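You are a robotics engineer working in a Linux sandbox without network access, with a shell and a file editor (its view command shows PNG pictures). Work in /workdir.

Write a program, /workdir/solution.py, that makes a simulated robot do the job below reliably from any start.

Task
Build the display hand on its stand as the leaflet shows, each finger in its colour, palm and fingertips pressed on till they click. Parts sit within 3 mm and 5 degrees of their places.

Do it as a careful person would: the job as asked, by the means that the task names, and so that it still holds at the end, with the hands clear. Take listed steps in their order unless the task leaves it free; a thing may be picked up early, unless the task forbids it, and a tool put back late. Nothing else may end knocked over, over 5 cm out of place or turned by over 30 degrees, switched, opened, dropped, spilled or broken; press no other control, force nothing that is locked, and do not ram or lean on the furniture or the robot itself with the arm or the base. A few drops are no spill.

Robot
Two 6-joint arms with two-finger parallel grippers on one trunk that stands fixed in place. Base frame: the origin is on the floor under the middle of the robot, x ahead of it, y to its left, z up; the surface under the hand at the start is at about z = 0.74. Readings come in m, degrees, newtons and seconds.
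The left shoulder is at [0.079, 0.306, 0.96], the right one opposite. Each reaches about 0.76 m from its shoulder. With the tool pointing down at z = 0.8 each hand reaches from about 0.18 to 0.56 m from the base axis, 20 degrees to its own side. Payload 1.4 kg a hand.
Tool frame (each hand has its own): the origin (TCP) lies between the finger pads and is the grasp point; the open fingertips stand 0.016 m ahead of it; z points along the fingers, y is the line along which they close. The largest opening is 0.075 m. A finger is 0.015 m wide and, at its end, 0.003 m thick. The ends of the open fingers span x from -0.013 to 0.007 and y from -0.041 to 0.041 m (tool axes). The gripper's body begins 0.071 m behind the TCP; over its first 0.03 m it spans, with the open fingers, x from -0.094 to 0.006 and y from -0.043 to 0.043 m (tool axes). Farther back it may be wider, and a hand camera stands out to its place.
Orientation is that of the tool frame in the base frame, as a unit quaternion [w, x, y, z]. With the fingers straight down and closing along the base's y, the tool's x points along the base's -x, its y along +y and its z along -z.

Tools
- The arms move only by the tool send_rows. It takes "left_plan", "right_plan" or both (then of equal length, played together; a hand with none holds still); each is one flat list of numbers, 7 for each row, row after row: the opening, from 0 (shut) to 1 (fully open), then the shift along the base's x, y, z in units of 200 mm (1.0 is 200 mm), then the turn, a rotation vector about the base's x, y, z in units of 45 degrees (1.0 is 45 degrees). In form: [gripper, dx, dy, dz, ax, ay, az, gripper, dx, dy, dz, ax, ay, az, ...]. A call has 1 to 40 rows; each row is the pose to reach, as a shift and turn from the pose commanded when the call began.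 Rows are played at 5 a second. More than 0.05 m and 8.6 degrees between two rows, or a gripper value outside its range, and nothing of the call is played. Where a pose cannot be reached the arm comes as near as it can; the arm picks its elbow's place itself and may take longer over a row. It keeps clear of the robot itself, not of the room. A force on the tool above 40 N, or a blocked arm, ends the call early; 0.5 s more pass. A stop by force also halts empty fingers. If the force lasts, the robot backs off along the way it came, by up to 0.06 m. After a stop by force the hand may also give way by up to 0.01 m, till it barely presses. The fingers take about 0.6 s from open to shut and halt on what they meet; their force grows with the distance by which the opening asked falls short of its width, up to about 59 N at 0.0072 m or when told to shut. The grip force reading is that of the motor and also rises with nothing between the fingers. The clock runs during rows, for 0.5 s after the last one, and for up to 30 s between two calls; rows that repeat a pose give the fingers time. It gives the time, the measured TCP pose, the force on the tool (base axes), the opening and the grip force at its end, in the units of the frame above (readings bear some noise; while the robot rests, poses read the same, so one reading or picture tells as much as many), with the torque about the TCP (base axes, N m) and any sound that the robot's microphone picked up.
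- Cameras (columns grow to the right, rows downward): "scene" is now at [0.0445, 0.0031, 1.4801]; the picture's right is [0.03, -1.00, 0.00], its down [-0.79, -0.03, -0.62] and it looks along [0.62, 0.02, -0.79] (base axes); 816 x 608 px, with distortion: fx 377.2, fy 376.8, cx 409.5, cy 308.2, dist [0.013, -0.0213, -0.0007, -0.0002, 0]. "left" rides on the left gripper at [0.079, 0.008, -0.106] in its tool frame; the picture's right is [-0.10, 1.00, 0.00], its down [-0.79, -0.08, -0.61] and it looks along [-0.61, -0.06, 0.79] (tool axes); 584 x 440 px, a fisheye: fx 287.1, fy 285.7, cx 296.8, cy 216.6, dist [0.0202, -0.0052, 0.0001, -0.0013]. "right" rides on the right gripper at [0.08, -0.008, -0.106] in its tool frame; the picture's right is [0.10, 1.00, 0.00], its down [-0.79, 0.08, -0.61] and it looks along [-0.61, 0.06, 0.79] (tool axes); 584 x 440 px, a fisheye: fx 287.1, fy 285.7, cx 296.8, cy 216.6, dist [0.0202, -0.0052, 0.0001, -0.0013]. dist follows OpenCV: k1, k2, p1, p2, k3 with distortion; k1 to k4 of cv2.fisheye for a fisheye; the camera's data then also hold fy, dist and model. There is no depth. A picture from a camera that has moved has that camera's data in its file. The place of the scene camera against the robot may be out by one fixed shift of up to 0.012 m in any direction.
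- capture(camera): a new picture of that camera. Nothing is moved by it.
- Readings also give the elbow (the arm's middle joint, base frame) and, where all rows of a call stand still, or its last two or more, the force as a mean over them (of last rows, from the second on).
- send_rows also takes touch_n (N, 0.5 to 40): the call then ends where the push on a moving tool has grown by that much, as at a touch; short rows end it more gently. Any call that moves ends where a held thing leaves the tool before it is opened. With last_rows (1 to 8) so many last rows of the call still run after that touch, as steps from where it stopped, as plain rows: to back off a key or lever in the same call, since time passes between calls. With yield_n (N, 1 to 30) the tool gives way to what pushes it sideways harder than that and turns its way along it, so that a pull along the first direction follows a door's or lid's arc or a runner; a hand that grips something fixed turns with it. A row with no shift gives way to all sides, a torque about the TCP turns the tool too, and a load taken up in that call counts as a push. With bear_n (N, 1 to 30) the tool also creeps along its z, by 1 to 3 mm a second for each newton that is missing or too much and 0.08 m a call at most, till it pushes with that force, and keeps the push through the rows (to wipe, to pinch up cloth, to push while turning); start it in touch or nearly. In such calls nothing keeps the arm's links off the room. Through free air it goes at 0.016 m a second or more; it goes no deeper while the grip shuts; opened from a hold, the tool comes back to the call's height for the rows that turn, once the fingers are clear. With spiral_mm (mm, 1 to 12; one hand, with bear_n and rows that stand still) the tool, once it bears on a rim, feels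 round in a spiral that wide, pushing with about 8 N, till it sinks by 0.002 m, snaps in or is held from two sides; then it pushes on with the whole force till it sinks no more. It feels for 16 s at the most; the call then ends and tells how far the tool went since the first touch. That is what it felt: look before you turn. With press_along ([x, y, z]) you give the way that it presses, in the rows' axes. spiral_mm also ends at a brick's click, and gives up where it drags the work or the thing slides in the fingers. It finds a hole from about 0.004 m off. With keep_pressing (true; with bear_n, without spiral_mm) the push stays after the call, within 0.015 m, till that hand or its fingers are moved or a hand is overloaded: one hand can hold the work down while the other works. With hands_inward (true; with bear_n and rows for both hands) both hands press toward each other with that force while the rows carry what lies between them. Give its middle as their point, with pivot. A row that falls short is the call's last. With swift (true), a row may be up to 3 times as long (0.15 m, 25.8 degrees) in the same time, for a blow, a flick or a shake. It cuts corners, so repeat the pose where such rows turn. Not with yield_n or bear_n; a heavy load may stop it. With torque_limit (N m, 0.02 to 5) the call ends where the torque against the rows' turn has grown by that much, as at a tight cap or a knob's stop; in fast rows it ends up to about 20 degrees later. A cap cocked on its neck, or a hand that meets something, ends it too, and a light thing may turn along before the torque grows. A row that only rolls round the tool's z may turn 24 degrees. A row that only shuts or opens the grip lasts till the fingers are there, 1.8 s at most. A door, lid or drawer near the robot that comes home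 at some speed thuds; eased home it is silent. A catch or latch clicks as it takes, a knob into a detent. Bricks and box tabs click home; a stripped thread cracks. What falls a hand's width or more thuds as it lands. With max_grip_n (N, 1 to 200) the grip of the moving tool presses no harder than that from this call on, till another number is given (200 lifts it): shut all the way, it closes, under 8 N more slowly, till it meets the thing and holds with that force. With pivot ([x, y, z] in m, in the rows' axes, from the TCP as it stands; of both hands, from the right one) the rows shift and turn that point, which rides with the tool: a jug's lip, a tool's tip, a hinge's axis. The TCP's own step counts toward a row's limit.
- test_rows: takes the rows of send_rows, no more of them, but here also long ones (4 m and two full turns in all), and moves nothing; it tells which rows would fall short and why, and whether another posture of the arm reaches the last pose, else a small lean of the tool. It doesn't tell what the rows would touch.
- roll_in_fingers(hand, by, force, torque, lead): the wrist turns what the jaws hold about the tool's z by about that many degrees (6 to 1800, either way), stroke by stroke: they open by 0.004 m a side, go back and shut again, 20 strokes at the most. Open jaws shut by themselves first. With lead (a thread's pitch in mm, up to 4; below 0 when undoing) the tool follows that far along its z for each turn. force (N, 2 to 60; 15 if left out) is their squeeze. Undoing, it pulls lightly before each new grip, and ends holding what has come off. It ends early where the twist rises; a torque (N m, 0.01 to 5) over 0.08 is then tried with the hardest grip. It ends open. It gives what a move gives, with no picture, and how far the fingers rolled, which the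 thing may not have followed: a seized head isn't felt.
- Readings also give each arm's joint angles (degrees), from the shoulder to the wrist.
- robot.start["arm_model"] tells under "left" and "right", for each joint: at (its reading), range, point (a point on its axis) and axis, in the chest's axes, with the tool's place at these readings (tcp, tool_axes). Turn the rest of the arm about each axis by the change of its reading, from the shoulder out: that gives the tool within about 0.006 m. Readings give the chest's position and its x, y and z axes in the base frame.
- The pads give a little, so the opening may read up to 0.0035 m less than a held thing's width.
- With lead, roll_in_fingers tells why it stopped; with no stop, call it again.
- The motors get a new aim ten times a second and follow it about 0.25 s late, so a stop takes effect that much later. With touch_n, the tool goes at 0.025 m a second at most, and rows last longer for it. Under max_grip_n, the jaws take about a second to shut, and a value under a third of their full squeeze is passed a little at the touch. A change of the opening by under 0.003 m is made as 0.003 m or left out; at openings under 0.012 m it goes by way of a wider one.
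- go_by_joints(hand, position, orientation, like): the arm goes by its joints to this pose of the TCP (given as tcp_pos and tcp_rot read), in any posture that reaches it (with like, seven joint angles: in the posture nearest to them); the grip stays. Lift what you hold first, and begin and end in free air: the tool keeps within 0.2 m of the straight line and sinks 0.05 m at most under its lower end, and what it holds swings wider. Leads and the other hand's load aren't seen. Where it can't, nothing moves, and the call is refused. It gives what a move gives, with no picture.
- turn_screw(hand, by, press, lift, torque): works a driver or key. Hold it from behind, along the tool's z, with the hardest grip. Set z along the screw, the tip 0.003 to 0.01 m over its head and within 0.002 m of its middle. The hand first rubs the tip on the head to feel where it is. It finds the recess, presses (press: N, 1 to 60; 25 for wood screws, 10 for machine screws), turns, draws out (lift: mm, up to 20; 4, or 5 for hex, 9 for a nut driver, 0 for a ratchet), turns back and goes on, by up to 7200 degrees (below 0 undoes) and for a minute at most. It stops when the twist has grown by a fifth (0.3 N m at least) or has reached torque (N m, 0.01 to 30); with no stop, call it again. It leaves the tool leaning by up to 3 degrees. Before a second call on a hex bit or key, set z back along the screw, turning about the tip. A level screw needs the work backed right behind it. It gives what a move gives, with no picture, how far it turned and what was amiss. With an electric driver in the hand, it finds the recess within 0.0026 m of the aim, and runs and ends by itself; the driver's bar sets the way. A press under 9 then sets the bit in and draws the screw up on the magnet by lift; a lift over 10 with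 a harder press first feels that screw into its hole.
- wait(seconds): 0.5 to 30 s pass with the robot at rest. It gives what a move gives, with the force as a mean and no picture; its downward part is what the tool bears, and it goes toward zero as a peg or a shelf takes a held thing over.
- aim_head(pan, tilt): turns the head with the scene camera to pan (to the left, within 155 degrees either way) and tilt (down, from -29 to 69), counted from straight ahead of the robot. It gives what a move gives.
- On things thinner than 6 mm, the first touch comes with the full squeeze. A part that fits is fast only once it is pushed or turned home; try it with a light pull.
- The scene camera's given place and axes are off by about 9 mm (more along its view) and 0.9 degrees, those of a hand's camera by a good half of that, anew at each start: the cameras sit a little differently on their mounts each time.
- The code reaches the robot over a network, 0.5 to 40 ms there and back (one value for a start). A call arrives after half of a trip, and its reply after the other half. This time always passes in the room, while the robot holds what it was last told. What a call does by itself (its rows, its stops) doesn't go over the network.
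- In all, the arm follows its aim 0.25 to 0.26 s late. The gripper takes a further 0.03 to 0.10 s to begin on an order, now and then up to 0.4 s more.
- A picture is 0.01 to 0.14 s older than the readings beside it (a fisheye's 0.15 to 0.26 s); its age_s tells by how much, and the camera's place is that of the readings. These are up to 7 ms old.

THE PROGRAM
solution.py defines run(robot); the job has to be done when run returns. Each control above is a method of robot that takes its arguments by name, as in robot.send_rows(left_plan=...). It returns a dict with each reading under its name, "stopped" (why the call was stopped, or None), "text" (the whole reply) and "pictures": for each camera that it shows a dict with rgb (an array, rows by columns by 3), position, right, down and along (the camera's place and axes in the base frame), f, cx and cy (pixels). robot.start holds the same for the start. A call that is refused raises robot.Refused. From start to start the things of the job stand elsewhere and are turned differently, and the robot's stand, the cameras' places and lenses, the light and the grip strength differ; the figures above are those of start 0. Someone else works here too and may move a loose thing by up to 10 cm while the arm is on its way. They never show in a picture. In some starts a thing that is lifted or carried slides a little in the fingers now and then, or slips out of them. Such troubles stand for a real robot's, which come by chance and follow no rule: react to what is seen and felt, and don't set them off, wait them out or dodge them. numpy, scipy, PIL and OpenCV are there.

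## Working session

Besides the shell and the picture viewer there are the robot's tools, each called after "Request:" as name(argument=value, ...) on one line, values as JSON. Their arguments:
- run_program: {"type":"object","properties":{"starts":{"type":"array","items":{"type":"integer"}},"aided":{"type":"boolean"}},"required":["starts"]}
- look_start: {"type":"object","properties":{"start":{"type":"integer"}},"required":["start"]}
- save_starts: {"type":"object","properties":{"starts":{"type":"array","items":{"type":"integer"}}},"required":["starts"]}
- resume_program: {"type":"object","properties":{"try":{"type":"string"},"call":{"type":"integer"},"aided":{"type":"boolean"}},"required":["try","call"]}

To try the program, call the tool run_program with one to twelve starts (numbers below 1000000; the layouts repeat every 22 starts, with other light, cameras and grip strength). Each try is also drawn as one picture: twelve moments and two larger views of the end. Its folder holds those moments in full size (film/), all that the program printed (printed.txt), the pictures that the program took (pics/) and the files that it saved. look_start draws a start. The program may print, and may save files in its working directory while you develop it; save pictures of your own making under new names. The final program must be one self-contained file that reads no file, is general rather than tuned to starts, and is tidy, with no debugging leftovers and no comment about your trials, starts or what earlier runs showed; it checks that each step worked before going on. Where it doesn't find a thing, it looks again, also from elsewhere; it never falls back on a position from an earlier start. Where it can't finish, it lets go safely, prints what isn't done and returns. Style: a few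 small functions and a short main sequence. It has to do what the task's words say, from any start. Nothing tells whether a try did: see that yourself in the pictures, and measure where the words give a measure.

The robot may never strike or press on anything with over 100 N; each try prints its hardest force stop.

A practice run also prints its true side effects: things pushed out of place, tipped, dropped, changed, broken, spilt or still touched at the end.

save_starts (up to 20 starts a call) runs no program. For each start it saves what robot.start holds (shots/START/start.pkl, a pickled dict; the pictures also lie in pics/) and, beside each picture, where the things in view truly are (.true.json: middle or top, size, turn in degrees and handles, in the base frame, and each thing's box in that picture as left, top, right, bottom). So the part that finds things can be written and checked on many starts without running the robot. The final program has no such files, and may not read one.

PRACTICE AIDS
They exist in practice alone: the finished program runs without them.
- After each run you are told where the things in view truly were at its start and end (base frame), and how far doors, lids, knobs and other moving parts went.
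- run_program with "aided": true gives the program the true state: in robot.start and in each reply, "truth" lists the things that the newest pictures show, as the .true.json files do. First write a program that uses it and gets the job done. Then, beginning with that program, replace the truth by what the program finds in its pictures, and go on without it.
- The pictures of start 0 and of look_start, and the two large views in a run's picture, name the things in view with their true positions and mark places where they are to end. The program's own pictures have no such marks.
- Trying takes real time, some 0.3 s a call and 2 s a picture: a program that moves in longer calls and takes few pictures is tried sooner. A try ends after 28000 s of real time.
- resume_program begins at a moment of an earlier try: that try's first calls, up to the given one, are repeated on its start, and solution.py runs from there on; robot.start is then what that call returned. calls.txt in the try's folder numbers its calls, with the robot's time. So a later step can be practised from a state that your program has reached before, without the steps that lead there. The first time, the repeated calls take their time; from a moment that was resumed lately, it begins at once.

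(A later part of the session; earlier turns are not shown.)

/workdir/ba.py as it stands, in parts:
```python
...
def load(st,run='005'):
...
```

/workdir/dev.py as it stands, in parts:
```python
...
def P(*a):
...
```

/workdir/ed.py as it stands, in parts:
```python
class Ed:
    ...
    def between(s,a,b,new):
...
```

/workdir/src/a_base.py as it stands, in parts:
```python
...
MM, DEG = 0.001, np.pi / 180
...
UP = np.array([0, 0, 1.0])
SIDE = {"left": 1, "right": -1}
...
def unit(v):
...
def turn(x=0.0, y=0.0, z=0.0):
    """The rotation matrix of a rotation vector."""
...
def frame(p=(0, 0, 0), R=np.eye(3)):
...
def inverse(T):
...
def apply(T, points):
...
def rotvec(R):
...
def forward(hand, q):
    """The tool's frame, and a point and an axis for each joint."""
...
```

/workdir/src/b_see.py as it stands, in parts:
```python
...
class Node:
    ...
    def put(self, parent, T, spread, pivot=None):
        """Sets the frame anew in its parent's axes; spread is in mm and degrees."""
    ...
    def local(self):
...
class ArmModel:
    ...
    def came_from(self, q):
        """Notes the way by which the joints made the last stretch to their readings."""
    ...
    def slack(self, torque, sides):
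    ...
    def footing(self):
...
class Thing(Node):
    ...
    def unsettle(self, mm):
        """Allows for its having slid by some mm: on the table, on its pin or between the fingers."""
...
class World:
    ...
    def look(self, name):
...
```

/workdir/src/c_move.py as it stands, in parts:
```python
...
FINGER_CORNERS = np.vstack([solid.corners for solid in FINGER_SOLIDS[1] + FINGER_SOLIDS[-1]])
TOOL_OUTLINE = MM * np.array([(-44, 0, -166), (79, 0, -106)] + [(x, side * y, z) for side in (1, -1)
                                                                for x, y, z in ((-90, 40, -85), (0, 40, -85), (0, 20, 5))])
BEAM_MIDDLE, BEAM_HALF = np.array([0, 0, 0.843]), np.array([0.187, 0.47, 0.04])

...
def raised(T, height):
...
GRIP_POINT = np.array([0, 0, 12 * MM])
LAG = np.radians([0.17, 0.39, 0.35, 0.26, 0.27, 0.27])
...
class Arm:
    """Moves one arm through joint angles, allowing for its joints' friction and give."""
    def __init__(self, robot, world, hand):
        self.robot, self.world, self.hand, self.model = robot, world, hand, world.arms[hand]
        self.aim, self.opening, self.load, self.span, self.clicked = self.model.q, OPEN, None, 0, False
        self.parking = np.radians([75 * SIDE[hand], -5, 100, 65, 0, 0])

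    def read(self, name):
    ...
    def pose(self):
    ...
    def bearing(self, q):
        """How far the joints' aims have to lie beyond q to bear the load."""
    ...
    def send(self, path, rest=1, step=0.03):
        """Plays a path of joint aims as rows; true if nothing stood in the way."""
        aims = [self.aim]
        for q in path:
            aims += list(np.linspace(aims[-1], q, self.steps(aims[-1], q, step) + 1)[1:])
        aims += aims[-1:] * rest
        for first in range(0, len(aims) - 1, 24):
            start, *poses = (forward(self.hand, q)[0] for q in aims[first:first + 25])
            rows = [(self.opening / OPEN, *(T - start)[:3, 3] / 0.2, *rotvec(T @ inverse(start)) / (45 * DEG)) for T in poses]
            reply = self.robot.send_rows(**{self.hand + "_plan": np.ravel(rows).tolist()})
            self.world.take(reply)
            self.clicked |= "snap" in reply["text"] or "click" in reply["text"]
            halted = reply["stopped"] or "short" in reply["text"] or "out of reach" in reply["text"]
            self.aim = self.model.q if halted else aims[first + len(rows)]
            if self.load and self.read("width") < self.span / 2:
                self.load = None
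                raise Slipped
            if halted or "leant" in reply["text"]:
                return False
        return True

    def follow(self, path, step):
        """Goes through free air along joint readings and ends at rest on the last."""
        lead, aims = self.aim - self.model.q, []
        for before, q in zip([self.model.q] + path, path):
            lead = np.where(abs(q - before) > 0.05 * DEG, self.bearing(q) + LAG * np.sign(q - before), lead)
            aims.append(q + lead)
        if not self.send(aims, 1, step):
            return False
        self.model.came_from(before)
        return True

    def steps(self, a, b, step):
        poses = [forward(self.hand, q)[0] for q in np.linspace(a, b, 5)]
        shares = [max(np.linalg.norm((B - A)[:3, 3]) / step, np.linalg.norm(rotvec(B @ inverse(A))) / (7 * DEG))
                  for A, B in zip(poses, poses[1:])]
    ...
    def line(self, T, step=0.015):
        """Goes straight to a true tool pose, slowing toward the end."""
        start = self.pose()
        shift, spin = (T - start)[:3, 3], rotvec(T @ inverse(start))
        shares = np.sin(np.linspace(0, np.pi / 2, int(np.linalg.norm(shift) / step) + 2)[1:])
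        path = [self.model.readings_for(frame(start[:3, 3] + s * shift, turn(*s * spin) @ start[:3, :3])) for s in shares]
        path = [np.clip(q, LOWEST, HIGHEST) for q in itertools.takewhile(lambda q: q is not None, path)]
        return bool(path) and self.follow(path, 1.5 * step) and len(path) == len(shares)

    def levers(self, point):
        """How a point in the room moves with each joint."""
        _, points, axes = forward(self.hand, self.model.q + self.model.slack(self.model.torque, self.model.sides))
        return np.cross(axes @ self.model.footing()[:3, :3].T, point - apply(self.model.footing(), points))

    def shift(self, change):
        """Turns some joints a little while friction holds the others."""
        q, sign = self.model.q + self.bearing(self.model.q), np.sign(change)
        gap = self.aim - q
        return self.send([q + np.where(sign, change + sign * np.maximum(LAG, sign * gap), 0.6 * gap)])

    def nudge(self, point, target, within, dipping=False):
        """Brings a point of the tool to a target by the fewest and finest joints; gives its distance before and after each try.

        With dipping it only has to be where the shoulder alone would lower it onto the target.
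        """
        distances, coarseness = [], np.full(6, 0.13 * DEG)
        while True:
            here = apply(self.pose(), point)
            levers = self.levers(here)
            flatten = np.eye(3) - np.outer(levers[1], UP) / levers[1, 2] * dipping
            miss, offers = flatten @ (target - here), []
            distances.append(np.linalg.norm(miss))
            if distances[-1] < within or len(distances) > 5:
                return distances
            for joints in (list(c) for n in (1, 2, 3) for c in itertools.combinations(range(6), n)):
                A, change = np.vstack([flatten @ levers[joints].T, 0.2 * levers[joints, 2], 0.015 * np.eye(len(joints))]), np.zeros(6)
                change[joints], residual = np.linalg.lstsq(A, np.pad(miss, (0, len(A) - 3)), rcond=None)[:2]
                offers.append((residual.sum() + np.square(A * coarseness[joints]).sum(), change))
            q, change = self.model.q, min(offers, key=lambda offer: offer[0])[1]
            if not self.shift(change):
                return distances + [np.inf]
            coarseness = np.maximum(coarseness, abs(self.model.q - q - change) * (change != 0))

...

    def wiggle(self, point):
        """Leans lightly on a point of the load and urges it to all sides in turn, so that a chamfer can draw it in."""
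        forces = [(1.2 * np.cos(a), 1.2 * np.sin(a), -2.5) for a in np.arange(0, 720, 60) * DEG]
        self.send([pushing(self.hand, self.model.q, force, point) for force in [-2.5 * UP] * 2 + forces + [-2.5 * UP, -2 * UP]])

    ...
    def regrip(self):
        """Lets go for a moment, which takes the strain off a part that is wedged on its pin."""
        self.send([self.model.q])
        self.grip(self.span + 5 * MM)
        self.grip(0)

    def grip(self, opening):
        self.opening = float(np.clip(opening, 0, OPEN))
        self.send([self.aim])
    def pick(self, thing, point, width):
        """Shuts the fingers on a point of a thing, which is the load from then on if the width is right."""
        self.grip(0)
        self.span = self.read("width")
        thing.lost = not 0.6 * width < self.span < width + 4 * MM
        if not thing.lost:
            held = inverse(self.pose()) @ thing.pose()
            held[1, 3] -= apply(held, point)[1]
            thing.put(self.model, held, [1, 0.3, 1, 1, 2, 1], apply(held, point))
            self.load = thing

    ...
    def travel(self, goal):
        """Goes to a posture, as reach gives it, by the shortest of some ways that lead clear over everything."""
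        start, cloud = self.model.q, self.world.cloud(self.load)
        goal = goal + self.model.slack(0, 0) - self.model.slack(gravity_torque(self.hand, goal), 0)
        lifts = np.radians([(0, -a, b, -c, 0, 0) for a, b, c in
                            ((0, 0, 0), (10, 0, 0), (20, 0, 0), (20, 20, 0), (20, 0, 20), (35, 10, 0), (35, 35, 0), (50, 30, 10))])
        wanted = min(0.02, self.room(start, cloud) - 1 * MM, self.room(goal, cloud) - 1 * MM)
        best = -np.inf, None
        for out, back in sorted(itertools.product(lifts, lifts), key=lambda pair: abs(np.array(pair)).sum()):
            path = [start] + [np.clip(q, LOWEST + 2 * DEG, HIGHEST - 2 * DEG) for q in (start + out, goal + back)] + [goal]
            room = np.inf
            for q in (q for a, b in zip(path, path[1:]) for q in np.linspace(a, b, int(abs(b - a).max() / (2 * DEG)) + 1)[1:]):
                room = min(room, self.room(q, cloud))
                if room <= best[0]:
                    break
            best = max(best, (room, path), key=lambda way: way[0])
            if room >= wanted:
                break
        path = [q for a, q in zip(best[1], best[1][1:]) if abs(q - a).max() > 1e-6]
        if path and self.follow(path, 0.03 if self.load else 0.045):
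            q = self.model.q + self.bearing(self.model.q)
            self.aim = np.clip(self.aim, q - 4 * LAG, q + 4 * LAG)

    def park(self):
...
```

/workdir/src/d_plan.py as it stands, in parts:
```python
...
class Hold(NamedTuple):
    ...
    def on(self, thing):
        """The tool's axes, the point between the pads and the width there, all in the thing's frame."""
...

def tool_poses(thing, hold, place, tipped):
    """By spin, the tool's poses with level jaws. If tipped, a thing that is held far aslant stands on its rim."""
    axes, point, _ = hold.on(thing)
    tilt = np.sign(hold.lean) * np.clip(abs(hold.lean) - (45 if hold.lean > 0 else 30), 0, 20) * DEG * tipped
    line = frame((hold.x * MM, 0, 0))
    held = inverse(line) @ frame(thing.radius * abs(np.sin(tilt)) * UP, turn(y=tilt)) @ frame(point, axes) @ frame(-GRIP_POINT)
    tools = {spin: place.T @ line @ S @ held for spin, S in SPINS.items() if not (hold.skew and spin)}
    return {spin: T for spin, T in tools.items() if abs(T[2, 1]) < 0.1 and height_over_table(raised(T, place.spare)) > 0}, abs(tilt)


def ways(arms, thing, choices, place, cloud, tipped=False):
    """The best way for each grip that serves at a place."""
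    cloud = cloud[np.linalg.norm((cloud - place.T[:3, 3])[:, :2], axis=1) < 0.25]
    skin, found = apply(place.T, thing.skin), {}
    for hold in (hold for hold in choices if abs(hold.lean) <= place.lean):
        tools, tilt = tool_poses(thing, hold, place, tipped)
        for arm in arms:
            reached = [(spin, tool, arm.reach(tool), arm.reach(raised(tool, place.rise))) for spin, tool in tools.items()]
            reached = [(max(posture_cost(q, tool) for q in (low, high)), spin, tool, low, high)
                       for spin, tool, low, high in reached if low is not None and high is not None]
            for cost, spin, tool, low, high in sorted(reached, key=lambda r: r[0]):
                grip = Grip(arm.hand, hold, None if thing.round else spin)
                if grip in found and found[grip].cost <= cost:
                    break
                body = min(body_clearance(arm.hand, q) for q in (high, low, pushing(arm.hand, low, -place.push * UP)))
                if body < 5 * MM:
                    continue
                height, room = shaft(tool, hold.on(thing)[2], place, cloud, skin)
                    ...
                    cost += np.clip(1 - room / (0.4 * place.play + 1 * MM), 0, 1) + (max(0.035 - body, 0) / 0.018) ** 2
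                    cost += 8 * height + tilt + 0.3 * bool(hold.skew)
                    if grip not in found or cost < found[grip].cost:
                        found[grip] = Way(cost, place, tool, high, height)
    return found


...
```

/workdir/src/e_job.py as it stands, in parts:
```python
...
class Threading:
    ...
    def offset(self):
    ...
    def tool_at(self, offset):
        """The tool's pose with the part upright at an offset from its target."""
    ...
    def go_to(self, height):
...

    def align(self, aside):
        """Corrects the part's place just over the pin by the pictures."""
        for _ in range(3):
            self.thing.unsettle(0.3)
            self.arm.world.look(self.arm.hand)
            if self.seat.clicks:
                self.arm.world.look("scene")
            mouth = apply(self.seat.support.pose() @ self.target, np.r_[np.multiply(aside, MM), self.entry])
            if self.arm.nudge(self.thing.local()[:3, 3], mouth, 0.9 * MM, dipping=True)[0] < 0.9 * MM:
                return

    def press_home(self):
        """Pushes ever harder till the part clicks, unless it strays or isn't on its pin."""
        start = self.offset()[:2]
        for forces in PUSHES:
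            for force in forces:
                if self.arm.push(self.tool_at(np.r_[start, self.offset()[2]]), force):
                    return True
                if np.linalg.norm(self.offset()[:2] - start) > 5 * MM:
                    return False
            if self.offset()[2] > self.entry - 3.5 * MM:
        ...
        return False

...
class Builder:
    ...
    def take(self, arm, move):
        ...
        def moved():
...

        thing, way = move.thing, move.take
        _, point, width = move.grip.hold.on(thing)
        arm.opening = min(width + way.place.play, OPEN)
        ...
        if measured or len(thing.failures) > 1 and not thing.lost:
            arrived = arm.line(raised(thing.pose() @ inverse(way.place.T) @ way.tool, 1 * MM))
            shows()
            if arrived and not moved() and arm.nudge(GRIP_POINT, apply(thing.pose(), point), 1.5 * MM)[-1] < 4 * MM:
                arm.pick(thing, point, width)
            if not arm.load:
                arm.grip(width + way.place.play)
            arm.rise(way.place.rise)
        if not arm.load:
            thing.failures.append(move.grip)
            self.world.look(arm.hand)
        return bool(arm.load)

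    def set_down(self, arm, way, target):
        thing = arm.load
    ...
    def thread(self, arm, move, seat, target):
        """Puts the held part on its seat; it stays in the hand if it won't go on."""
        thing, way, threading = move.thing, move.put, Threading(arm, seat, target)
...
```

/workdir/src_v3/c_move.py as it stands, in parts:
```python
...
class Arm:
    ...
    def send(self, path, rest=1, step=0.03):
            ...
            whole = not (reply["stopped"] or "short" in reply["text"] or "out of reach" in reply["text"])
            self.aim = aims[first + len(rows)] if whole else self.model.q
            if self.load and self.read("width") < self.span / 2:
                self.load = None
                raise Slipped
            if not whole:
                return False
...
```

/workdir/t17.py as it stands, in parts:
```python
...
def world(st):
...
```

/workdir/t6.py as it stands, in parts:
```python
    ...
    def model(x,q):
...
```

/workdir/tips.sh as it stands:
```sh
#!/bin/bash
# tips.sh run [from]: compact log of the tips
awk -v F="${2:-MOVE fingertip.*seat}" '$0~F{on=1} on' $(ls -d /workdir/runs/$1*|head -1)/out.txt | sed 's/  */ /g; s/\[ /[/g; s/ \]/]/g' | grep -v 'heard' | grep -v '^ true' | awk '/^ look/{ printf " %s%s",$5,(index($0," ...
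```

```bash
cd /workdir && export OMP_NUM_THREADS=1; cat > t65.py <<'E'
from off import *
out=pickle.load(open('gaps2.pkl','rb')); KP=np.array([80,80,80,11,11,11.])
for (d,h),rec in out.items():
    log=pickle.load(open(d+'/log.pkl','rb')); stop=next((k for k,e in enumerate(log) if e[0]=='send_rows' and e[2]['stopped'] and h+'_plan' in e[1]),1e9); G=[];M=[];D=[];K=[]
    for k,n,free,q0,q,b,A in rec:
        r=log[k][2]; T,pts,ax=forward(h,q); tau=-(np.cross(ax,T[:3,3]-pts)@r[h+'_wrist_force']+ax@r[h+'_ft_torque'])
        G.append((A[-1]-q)/DEG); M.append(tau/KP/DEG); B=forward(h,q+tau/KP)[0]; C=forward(h,A[-1])[0]; D.append(np.r_[(B-C)[:3,3]/MM,rotvec(B@inverse(C))/DEG]); K.append(k)
    G,M,D,K=map(np.array,(G,M,D,K)); ok=K<stop
    print(d[9:].ljust(8),h[0],'slope',np.array([np.polyfit(G[ok,j],M[ok,j],1)[0] for j in range(6)]),'med',np.median(D[ok],0)[:3],'sd',1.48*np.median(abs(D[ok]-np.median(D[ok],0)),0), *(['after',D[~ok][:3,:3].ravel(),np.median(D[~ok][:40],0)] if (~ok).any() else []))
E
python3 t65.py | head -20
```

```text
start0   l slope [ 0.35  0.13  0.55 -0.42  0.13  0.67] med [ 0.43 -0.96  0.02] sd [6.97 5.21 4.9  1.46 1.98 0.34]
start0   r slope [-0.02  0.31  0.34 -0.    0.19  0.23] med [-1.36 -1.12 -0.12] sd [7.95 4.67 5.83 1.23 2.29 0.38]
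start16  l slope [ 0.32  0.12 -0.01  0.99  0.2   0.17] med [ 0.52 -0.45 -1.39] sd [9.62 5.47 5.7  1.31 2.39 0.36] after [ 10.13   5.95  -5.     3.42   5.67 -11.86 -14.04  -4.06 -19.88] [ -2.39   2.55 -17.05   1.23   4.24   1.95]
start16  r slope [ 0.6   0.85  0.97  2.2  -0.12  0.05] med [-1.04  0.47 -1.51] sd [ 7.81  8.83 14.72  2.66  2.67  0.58] after [ -1.56  19.37   8.58 -15.64 -13.42 -34.16 -19.99 -15.97 -46.4 ] [ -8.28   3.52 -21.72   1.64   1.14   1.13]
start19  l slope [ 0.14  0.09  0.34 -0.07  0.37  0.24] med [ 0.26 -0.97  1.26] sd [11.29  5.26  7.54  1.52  2.86  0.39]
start19  r slope [0.07 0.31 0.48 0.33 0.01 0.14] med [-0.34 -0.57  0.03] sd [6.88 4.98 6.56 1.34 2.26 0.44]
start24  l slope [0.04 0.09 0.35 0.27 0.15 0.1 ] med [-0.81  0.52  0.99] sd [5.94 4.07 2.63 1.06 1.63 0.33]
start24  r slope [ 0.14  0.24  0.25 -0.43 -0.11  0.19] med [-0.15 -0.27 -0.34] sd [7.5  7.77 6.99 1.95 1.87 0.33]
start26  l slope [ 0.11  0.03  0.27 -0.96  0.29  0.22] med [-0.26 -0.2   0.49] sd [10.38  5.43  6.97  1.37  2.76  0.39]
start26  r slope [0.17 0.17 0.13 0.08 0.49 0.2 ] med [0.59 0.64 0.61] sd [6.61 3.7  5.25 0.9  1.65 0.4 ]
start28  l slope [0.13 0.22 0.49 0.43 0.33 0.27] med [-0.87 -0.09  0.35] sd [7.33 4.52 5.33 1.17 1.93 0.39]
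start28  r slope [ 0.01  0.04  0.27 -1.11  0.98  0.65] med [0.44 1.95 1.52] sd [ 9.23  6.55 10.75  2.02  3.14  0.53]
start29  l slope [ 0.2   0.12  0.36 -0.31  0.38  0.44] med [ 0.41 -1.19  0.34] sd [6.29 4.37 4.64 1.17 1.56 0.49]
start29  r slope [ 0.17  0.1   0.36 -0.68  0.23  0.19] med [-0.43  0.18 -0.11] sd [8.86 6.11 5.71 1.68 2.44 0.37]
start30  l slope [0.37 0.13 0.38 0.45 0.09 0.16] med [-0.49 -0.05 -0.35] sd [8.41 4.88 5.7  1.5  2.01 0.32]
start30  r slope [ 0.2   0.2   0.15  1.04 -0.06  0.3 ] med [ 1.14 -0.01  0.88] sd [6.29 4.43 3.79 1.04 1.61 0.3 ]
start32  l slope [-0.02  0.16  0.16  0.24  0.15  0.45] med [-1.04  0.06 -0.21] sd [7.38 5.22 5.82 1.36 1.95 0.42]
start32  r slope [ 0.2  -0.07  0.26  0.33  0.15  0.24] med [1.16 0.63 0.79] sd [10.37  9.48 11.39  2.22  3.22  0.54]
start33  l slope [ 0.06  0.19  0.13 -0.    0.3   0.41] med [-0.95 -0.25  0.29] sd [8.33 4.04 3.47 1.1  2.09 0.4 ]
start33  r slope [ 0.06  0.39  0.46 -0.09  0.39  0.22] med [ 0.76 -0.26  0.23] sd [11.6  14.01 19.17  3.79  3.31  0.53] after [  0.31   2.51  -1.41  18.72  38.44  37.95   4.7  -21.91  -9.43] [ -5.31  -4.79 -16.52  -2.41   0.31   0.4 ]
```

```bash
cd /workdir && cp -r src src_v5 && cat > /tmp/p.py <<'E'
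from ed import Ed
e=Ed('src/c_move.py')
e('''        self.parking = np.radians([75 * SIDE[hand], -5, 100, 65, 0, 0])
''','''        self.parking, self.aim_doubt = np.radians([75 * SIDE[hand], -5, 100, 65, 0, 0]), 0.3
''')
e('''            self.aim = self.model.q if halted else aims[first + len(rows)]
''','''            self.aim = aims[first + len(rows)]
            if halted:  # the robot now aims at where it stood under load, before it sprang back
                gap = max((aim - self.model.q for aim in aims[first + 1:first + 25]), key=np.linalg.norm)
                self.aim, self.aim_doubt = self.model.q + 0.09 * gap * ("blocked" in reply["text"]), 0.8
''')
e('''    def follow(self, path, step):
        """Goes through free air along joint readings and ends at rest on the last."""
''','''    def follow(self, path, step, free=False):
        """Goes along joint readings and ends at rest on the last; in free air, that shows where the robot truly aims."""
''')
e('''        self.model.came_from(before)
        return True
''','''        self.model.came_from(before)
        if free:
            self.aim = self.aim + self.aim_doubt * (self.model.q + lead - self.aim)
            self.aim_doubt = max(self.aim_doubt / (1 + self.aim_doubt), 0.12)
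        return True
''')
e('''        return bool(path) and self.follow(path, 1.5 * step) and len(path) == len(shares)
''','''        return bool(path) and self.follow(path, 1.5 * step, shift[2] > 15 * MM) and len(path) == len(shares)
''')
e('''        if path and self.follow(path, 0.03 if self.load else 0.045):
            q = self.model.q + self.bearing(self.model.q)
            self.aim = np.clip(self.aim, q - 4 * LAG, q + 4 * LAG)
''','''        if path:
            self.follow(path, 0.03 if self.load else 0.045, free=True)
''')
e.between('    def levers(self, point):','    def shift(','''    def levers(self, point):
        """How a point of the tool moves and turns with each joint."""
        T, points, axes = forward(self.hand, self.model.q + self.model.slack(self.model.torque, self.model.sides))
        R = self.model.footing()[:3, :3]
        return np.cross(axes, apply(T, point) - points) @ R.T, axes @ R.T

''')
e.between('    def nudge(','    def wiggle(','''    def nudge(self, point, T, within, dipping=False):
        """Brings a point of the tool to where it lies at pose T, by the fewest and finest joints; gives its distance at each try.

        With dipping it only has to be where the shoulder alone would lower it to there.
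        """
        distances, coarseness = [], np.full(6, 0.13 * DEG)
        while True:
            levers, axes = self.levers(point)
            flatten = np.eye(3) - np.outer(levers[1], UP) / levers[1, 2] * dipping
            miss = np.r_[flatten @ apply(T - self.pose(), point), 0, 0.02 * rotvec(T @ inverse(self.pose()))]
            distances.append(np.linalg.norm(miss[:3]))
            if distances[-1] < within or len(distances) > 5:
                return distances
            effects, offers = np.vstack([flatten @ levers.T, 0.2 * levers[:, 2], 0.02 * axes.T]), []
            for joints in (list(c) for n in (1, 2, 3) for c in itertools.combinations(range(6), n)):
                A, change = np.vstack([effects[:, joints], 0.01 * np.eye(len(joints))]), np.zeros(6)
                change[joints], residual = np.linalg.lstsq(A, np.pad(miss, (0, len(joints))), rcond=None)[:2]
                offers.append((residual.sum() + np.square(A * coarseness[joints]).sum(), change))
            q, change = self.model.q, min(offers, key=lambda offer: offer[0])[1]
            if not self.shift(change):
                return distances + [np.inf]
            coarseness = np.maximum(coarseness, abs(self.model.q - q - change) * (change != 0))

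    def dip(self, point, depth):
        """Lowers a point of the tool by the shoulder alone, which hardly lets it stray."""
        return self.shift(-depth / self.levers(point)[0][1, 2] * (np.arange(6) == 1))

''')
e('''        self.send([self.model.q])
        self.grip(self.span + 5 * MM)
        self.grip(0)
''','''        self.send([self.model.q])
        T = self.pose()
        self.grip(self.span + 5 * MM)
        self.nudge(GRIP_POINT, T, 2.5 * MM)
        self.grip(0)
''')
e('''            held[1, 3] -= apply(held, point)[1]
            thing.put(self.model, held, [1, 0.3, 1, 1, 2, 1], apply(held, point))
''','''            spot, axis = apply(held, point), held[:3, 2]
            squaring = turn(*np.cross(axis, axis * (1, 0, 1)) * (abs(axis[1]) < 0.3))
            thing.put(self.model, frame(spot * (1, 0, 1), squaring) @ frame(-spot) @ held, [1, 0.3, 1, 1, 2, 1], spot * (1, 0, 1))
''')
e=Ed('src/e_job.py')
e.between('    def align(','    def press_home(','''    def align(self, aside):
        """Corrects the part's place and lean just over the pin by the pictures."""
        for _ in range(4):
            self.thing.unsettle(0.3)
            self.arm.world.look(self.arm.hand)
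            if self.seat.clicks:
                self.arm.world.look("scene")
            leans = self.thing.pose()[2, 2] < np.cos(2.5 * DEG)
            if leans:
                self.go_to(self.entry + 7 * MM)
            mouth = self.tool_at(np.r_[np.multiply(aside, MM), self.entry])
            if self.arm.nudge(self.thing.local()[:3, 3], mouth, 0.9 * MM, dipping=True)[0] < 0.9 * MM and not leans:
                return

''')
e('''                if np.linalg.norm(self.offset()[:2] - start) > 5 * MM:
''','''                if np.linalg.norm(self.offset()[:2] - start) > 5 * MM or self.offset()[2] < -4 * MM:
''')
e('''            if arrived and not moved() and arm.nudge(GRIP_POINT, apply(thing.pose(), point), 1.5 * MM)[-1] < 4 * MM:
''','''            if arrived and not moved() and arm.nudge(GRIP_POINT, tool(), 1.5 * MM)[-1] < 4 * MM:
''')
e('''            arrived = arm.line(raised(thing.pose() @ inverse(way.place.T) @ way.tool, 1 * MM))
''','''            arrived = arm.line(raised(tool(), 1 * MM))
''')
e('''        thing, way = move.thing, move.take
''','''        def tool():
            return thing.pose() @ inverse(way.place.T) @ way.tool

        thing, way = move.thing, move.take
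''')
e('''        if not arm.load:
            thing.failures.append(move.grip)
            self.world.look(arm.hand)
        return bool(arm.load)
''','''        if not arm.load:
            thing.failures.append(move.grip)
        self.world.look(arm.hand)
        return bool(arm.load)
''')
e('''                thing.failures.append(move.grip)
                return threading.go_to(way.place.rise)
''','''                thing.failures.append(move.grip)
                threading.go_to(way.place.rise)
                if threading.offset()[2] > threading.entry:
                    return
''')
e('''        """Puts the held part on its seat; it stays in the hand if it won't go on."""''','''        """Puts the held part on its seat; it stays in the hand if it won't go on and comes off again."""''')
e=Ed('src/d_plan.py')
e('''def tool_poses(''','''def hidden(tool, cloud):
    """Whether points of a cloud lie in the hand camera's line of sight to the fingertips."""
    near = (cloud - apply(tool, GRIP_POINT)) @ tool[:3, :3]
    sight = unit(HAND_CAMERA - GRIP_POINT)
    return ((near @ sight > 10 * MM) & (np.linalg.norm(np.cross(near, sight), axis=1) < 5 * MM)).any()


def tool_poses(''')
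e('''                    cost += 8 * height + tilt + 0.3 * bool(hold.skew)
''','''                    cost += 8 * height + tilt + 0.3 * bool(hold.skew) + hidden(raised(tool, place.rise - 13 * MM), cloud)
''')
e=Ed('src/c_move.py')
e('''TOOL_OUTLINE = MM * np.array([(-44, 0, -166), (79, 0, -106)] + [(x, side * y, z) for side in (1, -1)
                                                                for x, y, z in ((-90, 40, -85), (0, 40, -85), (0, 20, 5))])
''','''HAND_CAMERA = MM * np.array([79, 0, -106])
TOOL_OUTLINE = np.vstack([HAND_CAMERA, MM * np.array([(-44, 0, -166)] + [(x, side * y, z) for side in (1, -1) for x, y, z in
                                                                         ((-90, 40, -85), (0, 40, -85), (0, 20, 5))])])
''')
E
python3 /tmp/p.py && grep -n 'levers\|nudge' src/*.py res.py e43.py dev.py; cat res.py e43.py; sed -n 100,193p src/a_base.py
```

```text
src/c_move.py:155:    def levers(self, point):
src/c_move.py:167:    def nudge(self, point, T, within, dipping=False):
src/c_move.py:174:            levers, axes = self.levers(point)
src/c_move.py:175:            flatten = np.eye(3) - np.outer(levers[1], UP) / levers[1, 2] * dipping
src/c_move.py:180:            effects, offers = np.vstack([flatten @ levers.T, 0.2 * levers[:, 2], 0.02 * axes.T]), []
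src/c_move.py:192:        return self.shift(-depth / self.levers(point)[0][1, 2] * (np.arange(6) == 1))
src/c_move.py:210:        self.nudge(GRIP_POINT, T, 2.5 * MM)
src/e_job.py:73:            if self.arm.nudge(self.thing.local()[:3, 3], mouth, 0.9 * MM, dipping=True)[0] < 0.9 * MM and not leans:
src/e_job.py:202:            if arrived and not moved() and arm.nudge(GRIP_POINT, tool(), 1.5 * MM)[-1] < 4 * MM:
def resumed(robot,run,look,call=None):
    """Builder in the state of a finished run just before its look number `look`."""
    import glob
    d=glob.glob(f'/workdir/runs/{run}')[0]; log=pickle.load(open(d+'/log.pkl','rb')); now=robot.start
    robot.start=log[0][2]; v=VERB[0]; b=Builder(robot); robot.start=now
    sn,c,cam=pickle.load(open(f'{d}/snap/{look:03d}.pkl','rb')); restore(b.world,sn); call=call or c
    for h,a in b.arms.items():
        cmd=forward(h,joint_reading(log[0][2],h))[0]
        for n,kw,r in log[1:call+1]:
            if n=='send_rows' and h+'_plan' in kw:
                row=np.array(kw[h+'_plan'][-6:]); a.opening=kw[h+'_plan'][-7]*OPEN
                cmd=frame(cmd[:3,3]+row[:3]*.2,turn(*row[3:]*45*DEG)@cmd[:3,:3])
                if r['stopped']: cmd=forward(h,joint_reading(r,h))[0]
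        a.aim=joints_for(h,cmd); a.load=next((t for t in b.things.values() if t.parent is a.model),None); a.span=now[h+'_width']
    b.world.take(now); robot.n=call
    b.area=ConvexHull([t['centre'][:2] for t in log[0][2]['truth']]).equations if log[0][2].get('truth') else None
    return b
def threading_of(b):
    arm=next(a for a in b.arms.values() if a.load); t=arm.load
    seats=[s for s in sum(leaflet(b.things),[]) if t.name.startswith(s.part)]
    seat=min(seats,key=lambda s:np.linalg.norm((s.places(t)[0].T-t.pose())[:2,3])); L=inverse(seat.support.pose())@t.pose()
    target=frame(np.array([seat.x,0,seat.z])*MM,turn(z=heading(L[:3,0])))
    return Threading(arm,seat,target)
exec(open('/workdir/res.py').read())
def EXPERIMENT(robot):
    import json; run,look,nsteps=json.load(open('/workdir/where.json'))
    b=resumed(robot,run,look)
    if any(a.load for a in b.arms.values()):
        th=threading_of(b); a=th.arm; t=a.load
        ok=any(th.attempt(aside,0) for aside in SEARCH)
        a.release(5*MM); t.put(th.seat.support,th.target,[.4,.4,2,.5,.5,0]); a.rise(.03); b.world.look(a.hand); tell(b.world,t)
    for seats in [s for s in leaflet(b.things) if b.empty(s)][:nsteps]: b.do_step(seats)
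    fore = np.linalg.norm(FOREARM)
    cosine = (r * r + z * z - UPPER_ARM ** 2 - fore ** 2) / (2 * UPPER_ARM * fore)
    if abs(cosine) > 1:
        return None
    bend = np.arccos(cosine)
    lift = np.arctan2(r, z) - np.arctan2(fore * np.sin(bend), UPPER_ARM + fore * cosine)
    elbow = bend + np.arctan2(-FOREARM[0], FOREARM[2])
    return np.array([heading(w), lift, elbow, pitch - lift - elbow, -np.arcsin(M[1, 2]), np.arctan2(M[1, 0], M[1, 1])])


def gravity_torque(hand, q):
    T, points, axes = forward(hand, q)
    masses = np.array([0, 1.47, 0.98, 0.47, 0.40, 0.85])
    centres = np.vstack([(points[:-1] + points[1:]) / 2, apply(T, [-0.03, 0, -0.097])])
    moments = np.cumsum((masses[:, None] * centres)[::-1], 0)[::-1] - np.cumsum(masses[::-1])[::-1, None] * points
    return (np.cross(moments, -9.81 * UP) * axes).sum(1)


# ---------------------------------------------------------------- shapes

class Solid:
    """A convex piece, given by its corners in mm. The outline of a shiny one isn't measured."""

    def __init__(self, corners, shiny=False):
        self.corners, self.shiny = np.asarray(corners, float) * MM, shiny
        self.planes = np.unique(ConvexHull(self.corners).equations.round(6), axis=0)
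        self.middle = (self.corners.min(0) + self.corners.max(0)) / 2
        self.reach = np.linalg.norm(self.corners - self.middle, axis=1).max()

    def distances(self, points):
        return points @ self.planes[:, :3].T + self.planes[:, 3]

    def skin(self, step=4 * MM):
        """Points spread over the surface."""
        axes = [np.linspace(a, b, int((b - a) / step) + 2) for a, b in zip(self.corners.min(0), self.corners.max(0))]
        grid = np.stack(np.meshgrid(*axes), -1).reshape(-1, 3)
        d = self.distances(grid)
        return (grid - self.planes[d.argmax(1), :3] * d.max(1)[:, None])[abs(d.max(1)) < step / 2]

    def entered_at(self, origin, rays):
        """How far along each ray the solid begins; infinite for a miss."""
        rate = rays @ self.planes[:, :3].T + 1e-12
        t = -self.distances(origin) / rate
        near, far = np.where(rate < 0, t, 0).max(1), np.where(rate > 0, t, np.inf).min(1)
        return np.where(near < far, near, np.inf)


def lathe(profile, x=0, sides=32, shiny=False):
    angles = np.arange(sides) * 2 * np.pi / sides
    return Solid([(x + r * np.cos(a), r * np.sin(a), z) for r, z in profile for a in angles], shiny)


def bead(diameter, height, chamfer):
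    r = diameter / 2
    return lathe([(r - chamfer, 0), (r, chamfer), (r, height - chamfer), (r - chamfer, height)])


def slab(outline, thickness, shiny=False):
    return Solid([(x, y, z) for x, z in outline for y in (-thickness / 2, thickness / 2)], shiny)


def box(xs, ys, zs, shiny=False):
    return Solid(list(itertools.product(xs, ys, zs)), shiny)


# finger colour: (pin's x on the palm, height of its foot, lengths of its segments), in mm
DIGITS = {"orange": (-62, 35, (34,)), "red": (-36, 69, (31, 18)), "yellow": (-12, 69, (36, 22)),
          "green": (12, 69, (32, 19)), "purple": (36, 69, (25, 15))}
PIN_RADIUS, PIN_STUB = 3, 11
PLATE, CUFF_HEIGHT, RING_HEIGHT, TENON_TOP = 14, 24, 14, 74
PLATE_CORNERS = [(sx * (75 - i), sy * (50 - j), z) for sx in (1, -1) for sy in (1, -1)
                 for z, i, j in ((0, 2, 2), (2, 2, 0), (2, 0, 2), (12, 2, 0), (12, 0, 2), (PLATE, 2, 2))]
STAND_SHAPE = [Solid(PLATE_CORNERS), lathe([(9, PLATE), (9, 52)], sides=12, shiny=True),
               box((-7.5, 7.5), (-4, 4), (52, TENON_TOP), shiny=True)]
CUFF_SHAPE = [lathe([(26.8, 0), (27.05, 2.4), (27.05, 10.5), (25, 17.8), (22.9, 23.3), (21, CUFF_HEIGHT)])]
RING_SHAPE = [bead(38.05, RING_HEIGHT, 2.9)]
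TIP_SHAPE = [lathe([(8.45, 0), (8.87, 0.45), (8.87, 12.3), (8, 16), (6.05, 19), (3.05, 21)])]
PALM_WEIGHT = 1.1
PALM_SHAPE = [slab([(-27.3, 0), (27.3, 0), (46.7, 26.7), (46.7, 69), (-46.7, 69), (-46.7, 26.7)], 24.3),
              slab([(-27.3, 0), (0, 0), (0, 34.9), (-71.7, 34.9), (-71.7, 25.7)], 24.3)]
PALM_SHAPE += [lathe([(PIN_RADIUS, foot), (PIN_RADIUS, foot + sum(lengths) + PIN_STUB)], x, 8, shiny=True)
               for x, foot, lengths in DIGITS.values()]

# One finger's outline as its camera sees it: (x, distance from the pad's face, z) in the tool's axes, in mm.
FINGER = np.array([(6.5, 23.2, -52.1), (6.1, 21.3, -45.9), (6.1, 13.9, -28), (6.1, 7.6, -13), (5.5, 5.6, 0), (5.9, 2.6, 15.3),
                   (4.6, 0, 16), (-6, 0, 16), (-19.3, 0, 1), (-28.8, 0, -14), (-38.9, 0, -29)])
FINGER_PIECES = [[(x, y, z) for z, back, thick in levels for x in (6, back) for y in (0, thick)]
                 for levels in ([(16, -6, 2.8), (1, -19.3, 5.5), (-13, -28.3, 7.6)], [(-13, -28.3, 7.6), (-45, -55, 21.3)],
                                [(-45, -55, 21.3), (-71, -94, 24)])]
FINGER_SOLIDS = {side: [Solid(np.multiply(piece, (1, side, 1))) for piece in FINGER_PIECES] for side in (1, -1)}
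GRIPPER_SOLIDS = [box((-96, 8), (-52, 52), (-112, -55)), box((68, 104), (-24, 24), (-135, -97)),
                  box((0, 80), (-18, 18), (-135, -105)), lathe([(36, -205), (36, -110)], -44, 8)]
LINK_SOLIDS = [lathe([(radius, -50), (radius, length + 50)], sides=8, shiny=True) for radius, length in ((65, 264), (75, 252), (55, 74))]
OPEN = 0.075
```

```bash
cd /workdir && export OMP_NUM_THREADS=1; cat > t66.py <<'E'
from off import *
out=pickle.load(open('gaps2.pkl','rb')); R={'travel':[],'palm':[],'rise':[]}
for (d,h),rec in out.items():
    log=pickle.load(open(d+'/log.pkl','rb')); stop=next((k for k,e in enumerate(log) if e[0]=='send_rows' and e[2]['stopped'] and h+'_plan' in e[1]),1e9)
    for k,n,free,q0,q,b,A in rec:
        if n<3 or not free or k>stop: continue
        path=np.vstack([b,A]); D=np.diff(path,axis=0); sg=np.zeros(6)
        for x in D: sg=np.where(abs(x)>.05*DEG,np.sign(x),sg)
        res=(forward(h,q+LAG*sg)[0]-forward(h,A[-1])[0])[:3,3]/MM; dv=(forward(h,q)[0]-forward(h,q0)[0])[:3,3]
        palm=.002<log[k][2][h+'_width']<.007
        if np.linalg.norm(dv)>.06: R['palm' if palm else 'travel'].append(res)
        elif dv[2]>.015 and not palm: R['rise'].append(res)
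for k,v in R.items(): v=np.array(v); print(k,len(v),np.median(v,0),np.percentile(np.linalg.norm(v,axis=1),[50,75,90,97,100]))
E
python3 t66.py
```

```text
travel 624 [-0.66  0.13 -0.44] [ 2.31  3.19  4.08  5.3  12.78]
palm 14 [-3.99 -1.09 -6.95] [ 8.88 10.98 12.88 13.42 13.59]
rise 193 [-0.05 -0.13 -0.21] [1.39 1.89 2.49 3.82 8.32]
```

```bash
cd /workdir && cat > /tmp/p.py <<'E'
from ed import Ed
e=Ed('src/c_move.py')
e('''        """Goes along joint readings and ends at rest on the last; in free air, that shows where the robot truly aims."""''','''        """Goes along joint readings and ends at rest on the last; in free air, that shows where the robot truly aims."""''')
e('''        if free:
            self.aim = self.aim + self.aim_doubt * (self.model.q + lead - self.aim)
            self.aim_doubt = max(self.aim_doubt / (1 + self.aim_doubt), 0.12)
''','''        if free:
            seen = self.model.q + lead
            far = np.linalg.norm((forward(self.hand, seen)[0] - forward(self.hand, self.aim)[0])[:3, 3]) > 10 * MM
            share = max(self.aim_doubt, 0.7 * far, 0.12)
            self.aim, self.aim_doubt = self.aim + share * (seen - self.aim), share / (1 + share)
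''')
e('''self.follow(path, 1.5 * step, shift[2] > 15 * MM)''','''self.follow(path, 1.5 * step)''')
e=Ed('src/e_job.py')
e('''                if threading.offset()[2] > threading.entry:
                    return
''','''                if threading.offset()[2] > threading.entry:
                    return
                print(f"The {thing.name} sticks on its pin and may not be home.")
''')
E
python3 /tmp/p.py && cat >> dev.py <<'E'
_nudge=Arm.nudge
def nudge(s,point,T,within,dipping=False):
    r=_nudge(s,point,T,within,dipping); P('   nudge',np.array(r)/MM,'rot %.1f'%(np.linalg.norm(rotvec(T@inverse(s.pose())))/DEG)); return r
Arm.nudge=nudge
E
sed -i "s/grep -v '^ true' |/grep -v '^ true' | grep -v nudge |/" tips.sh; ./mk.sh
```

```text
(no output)
```

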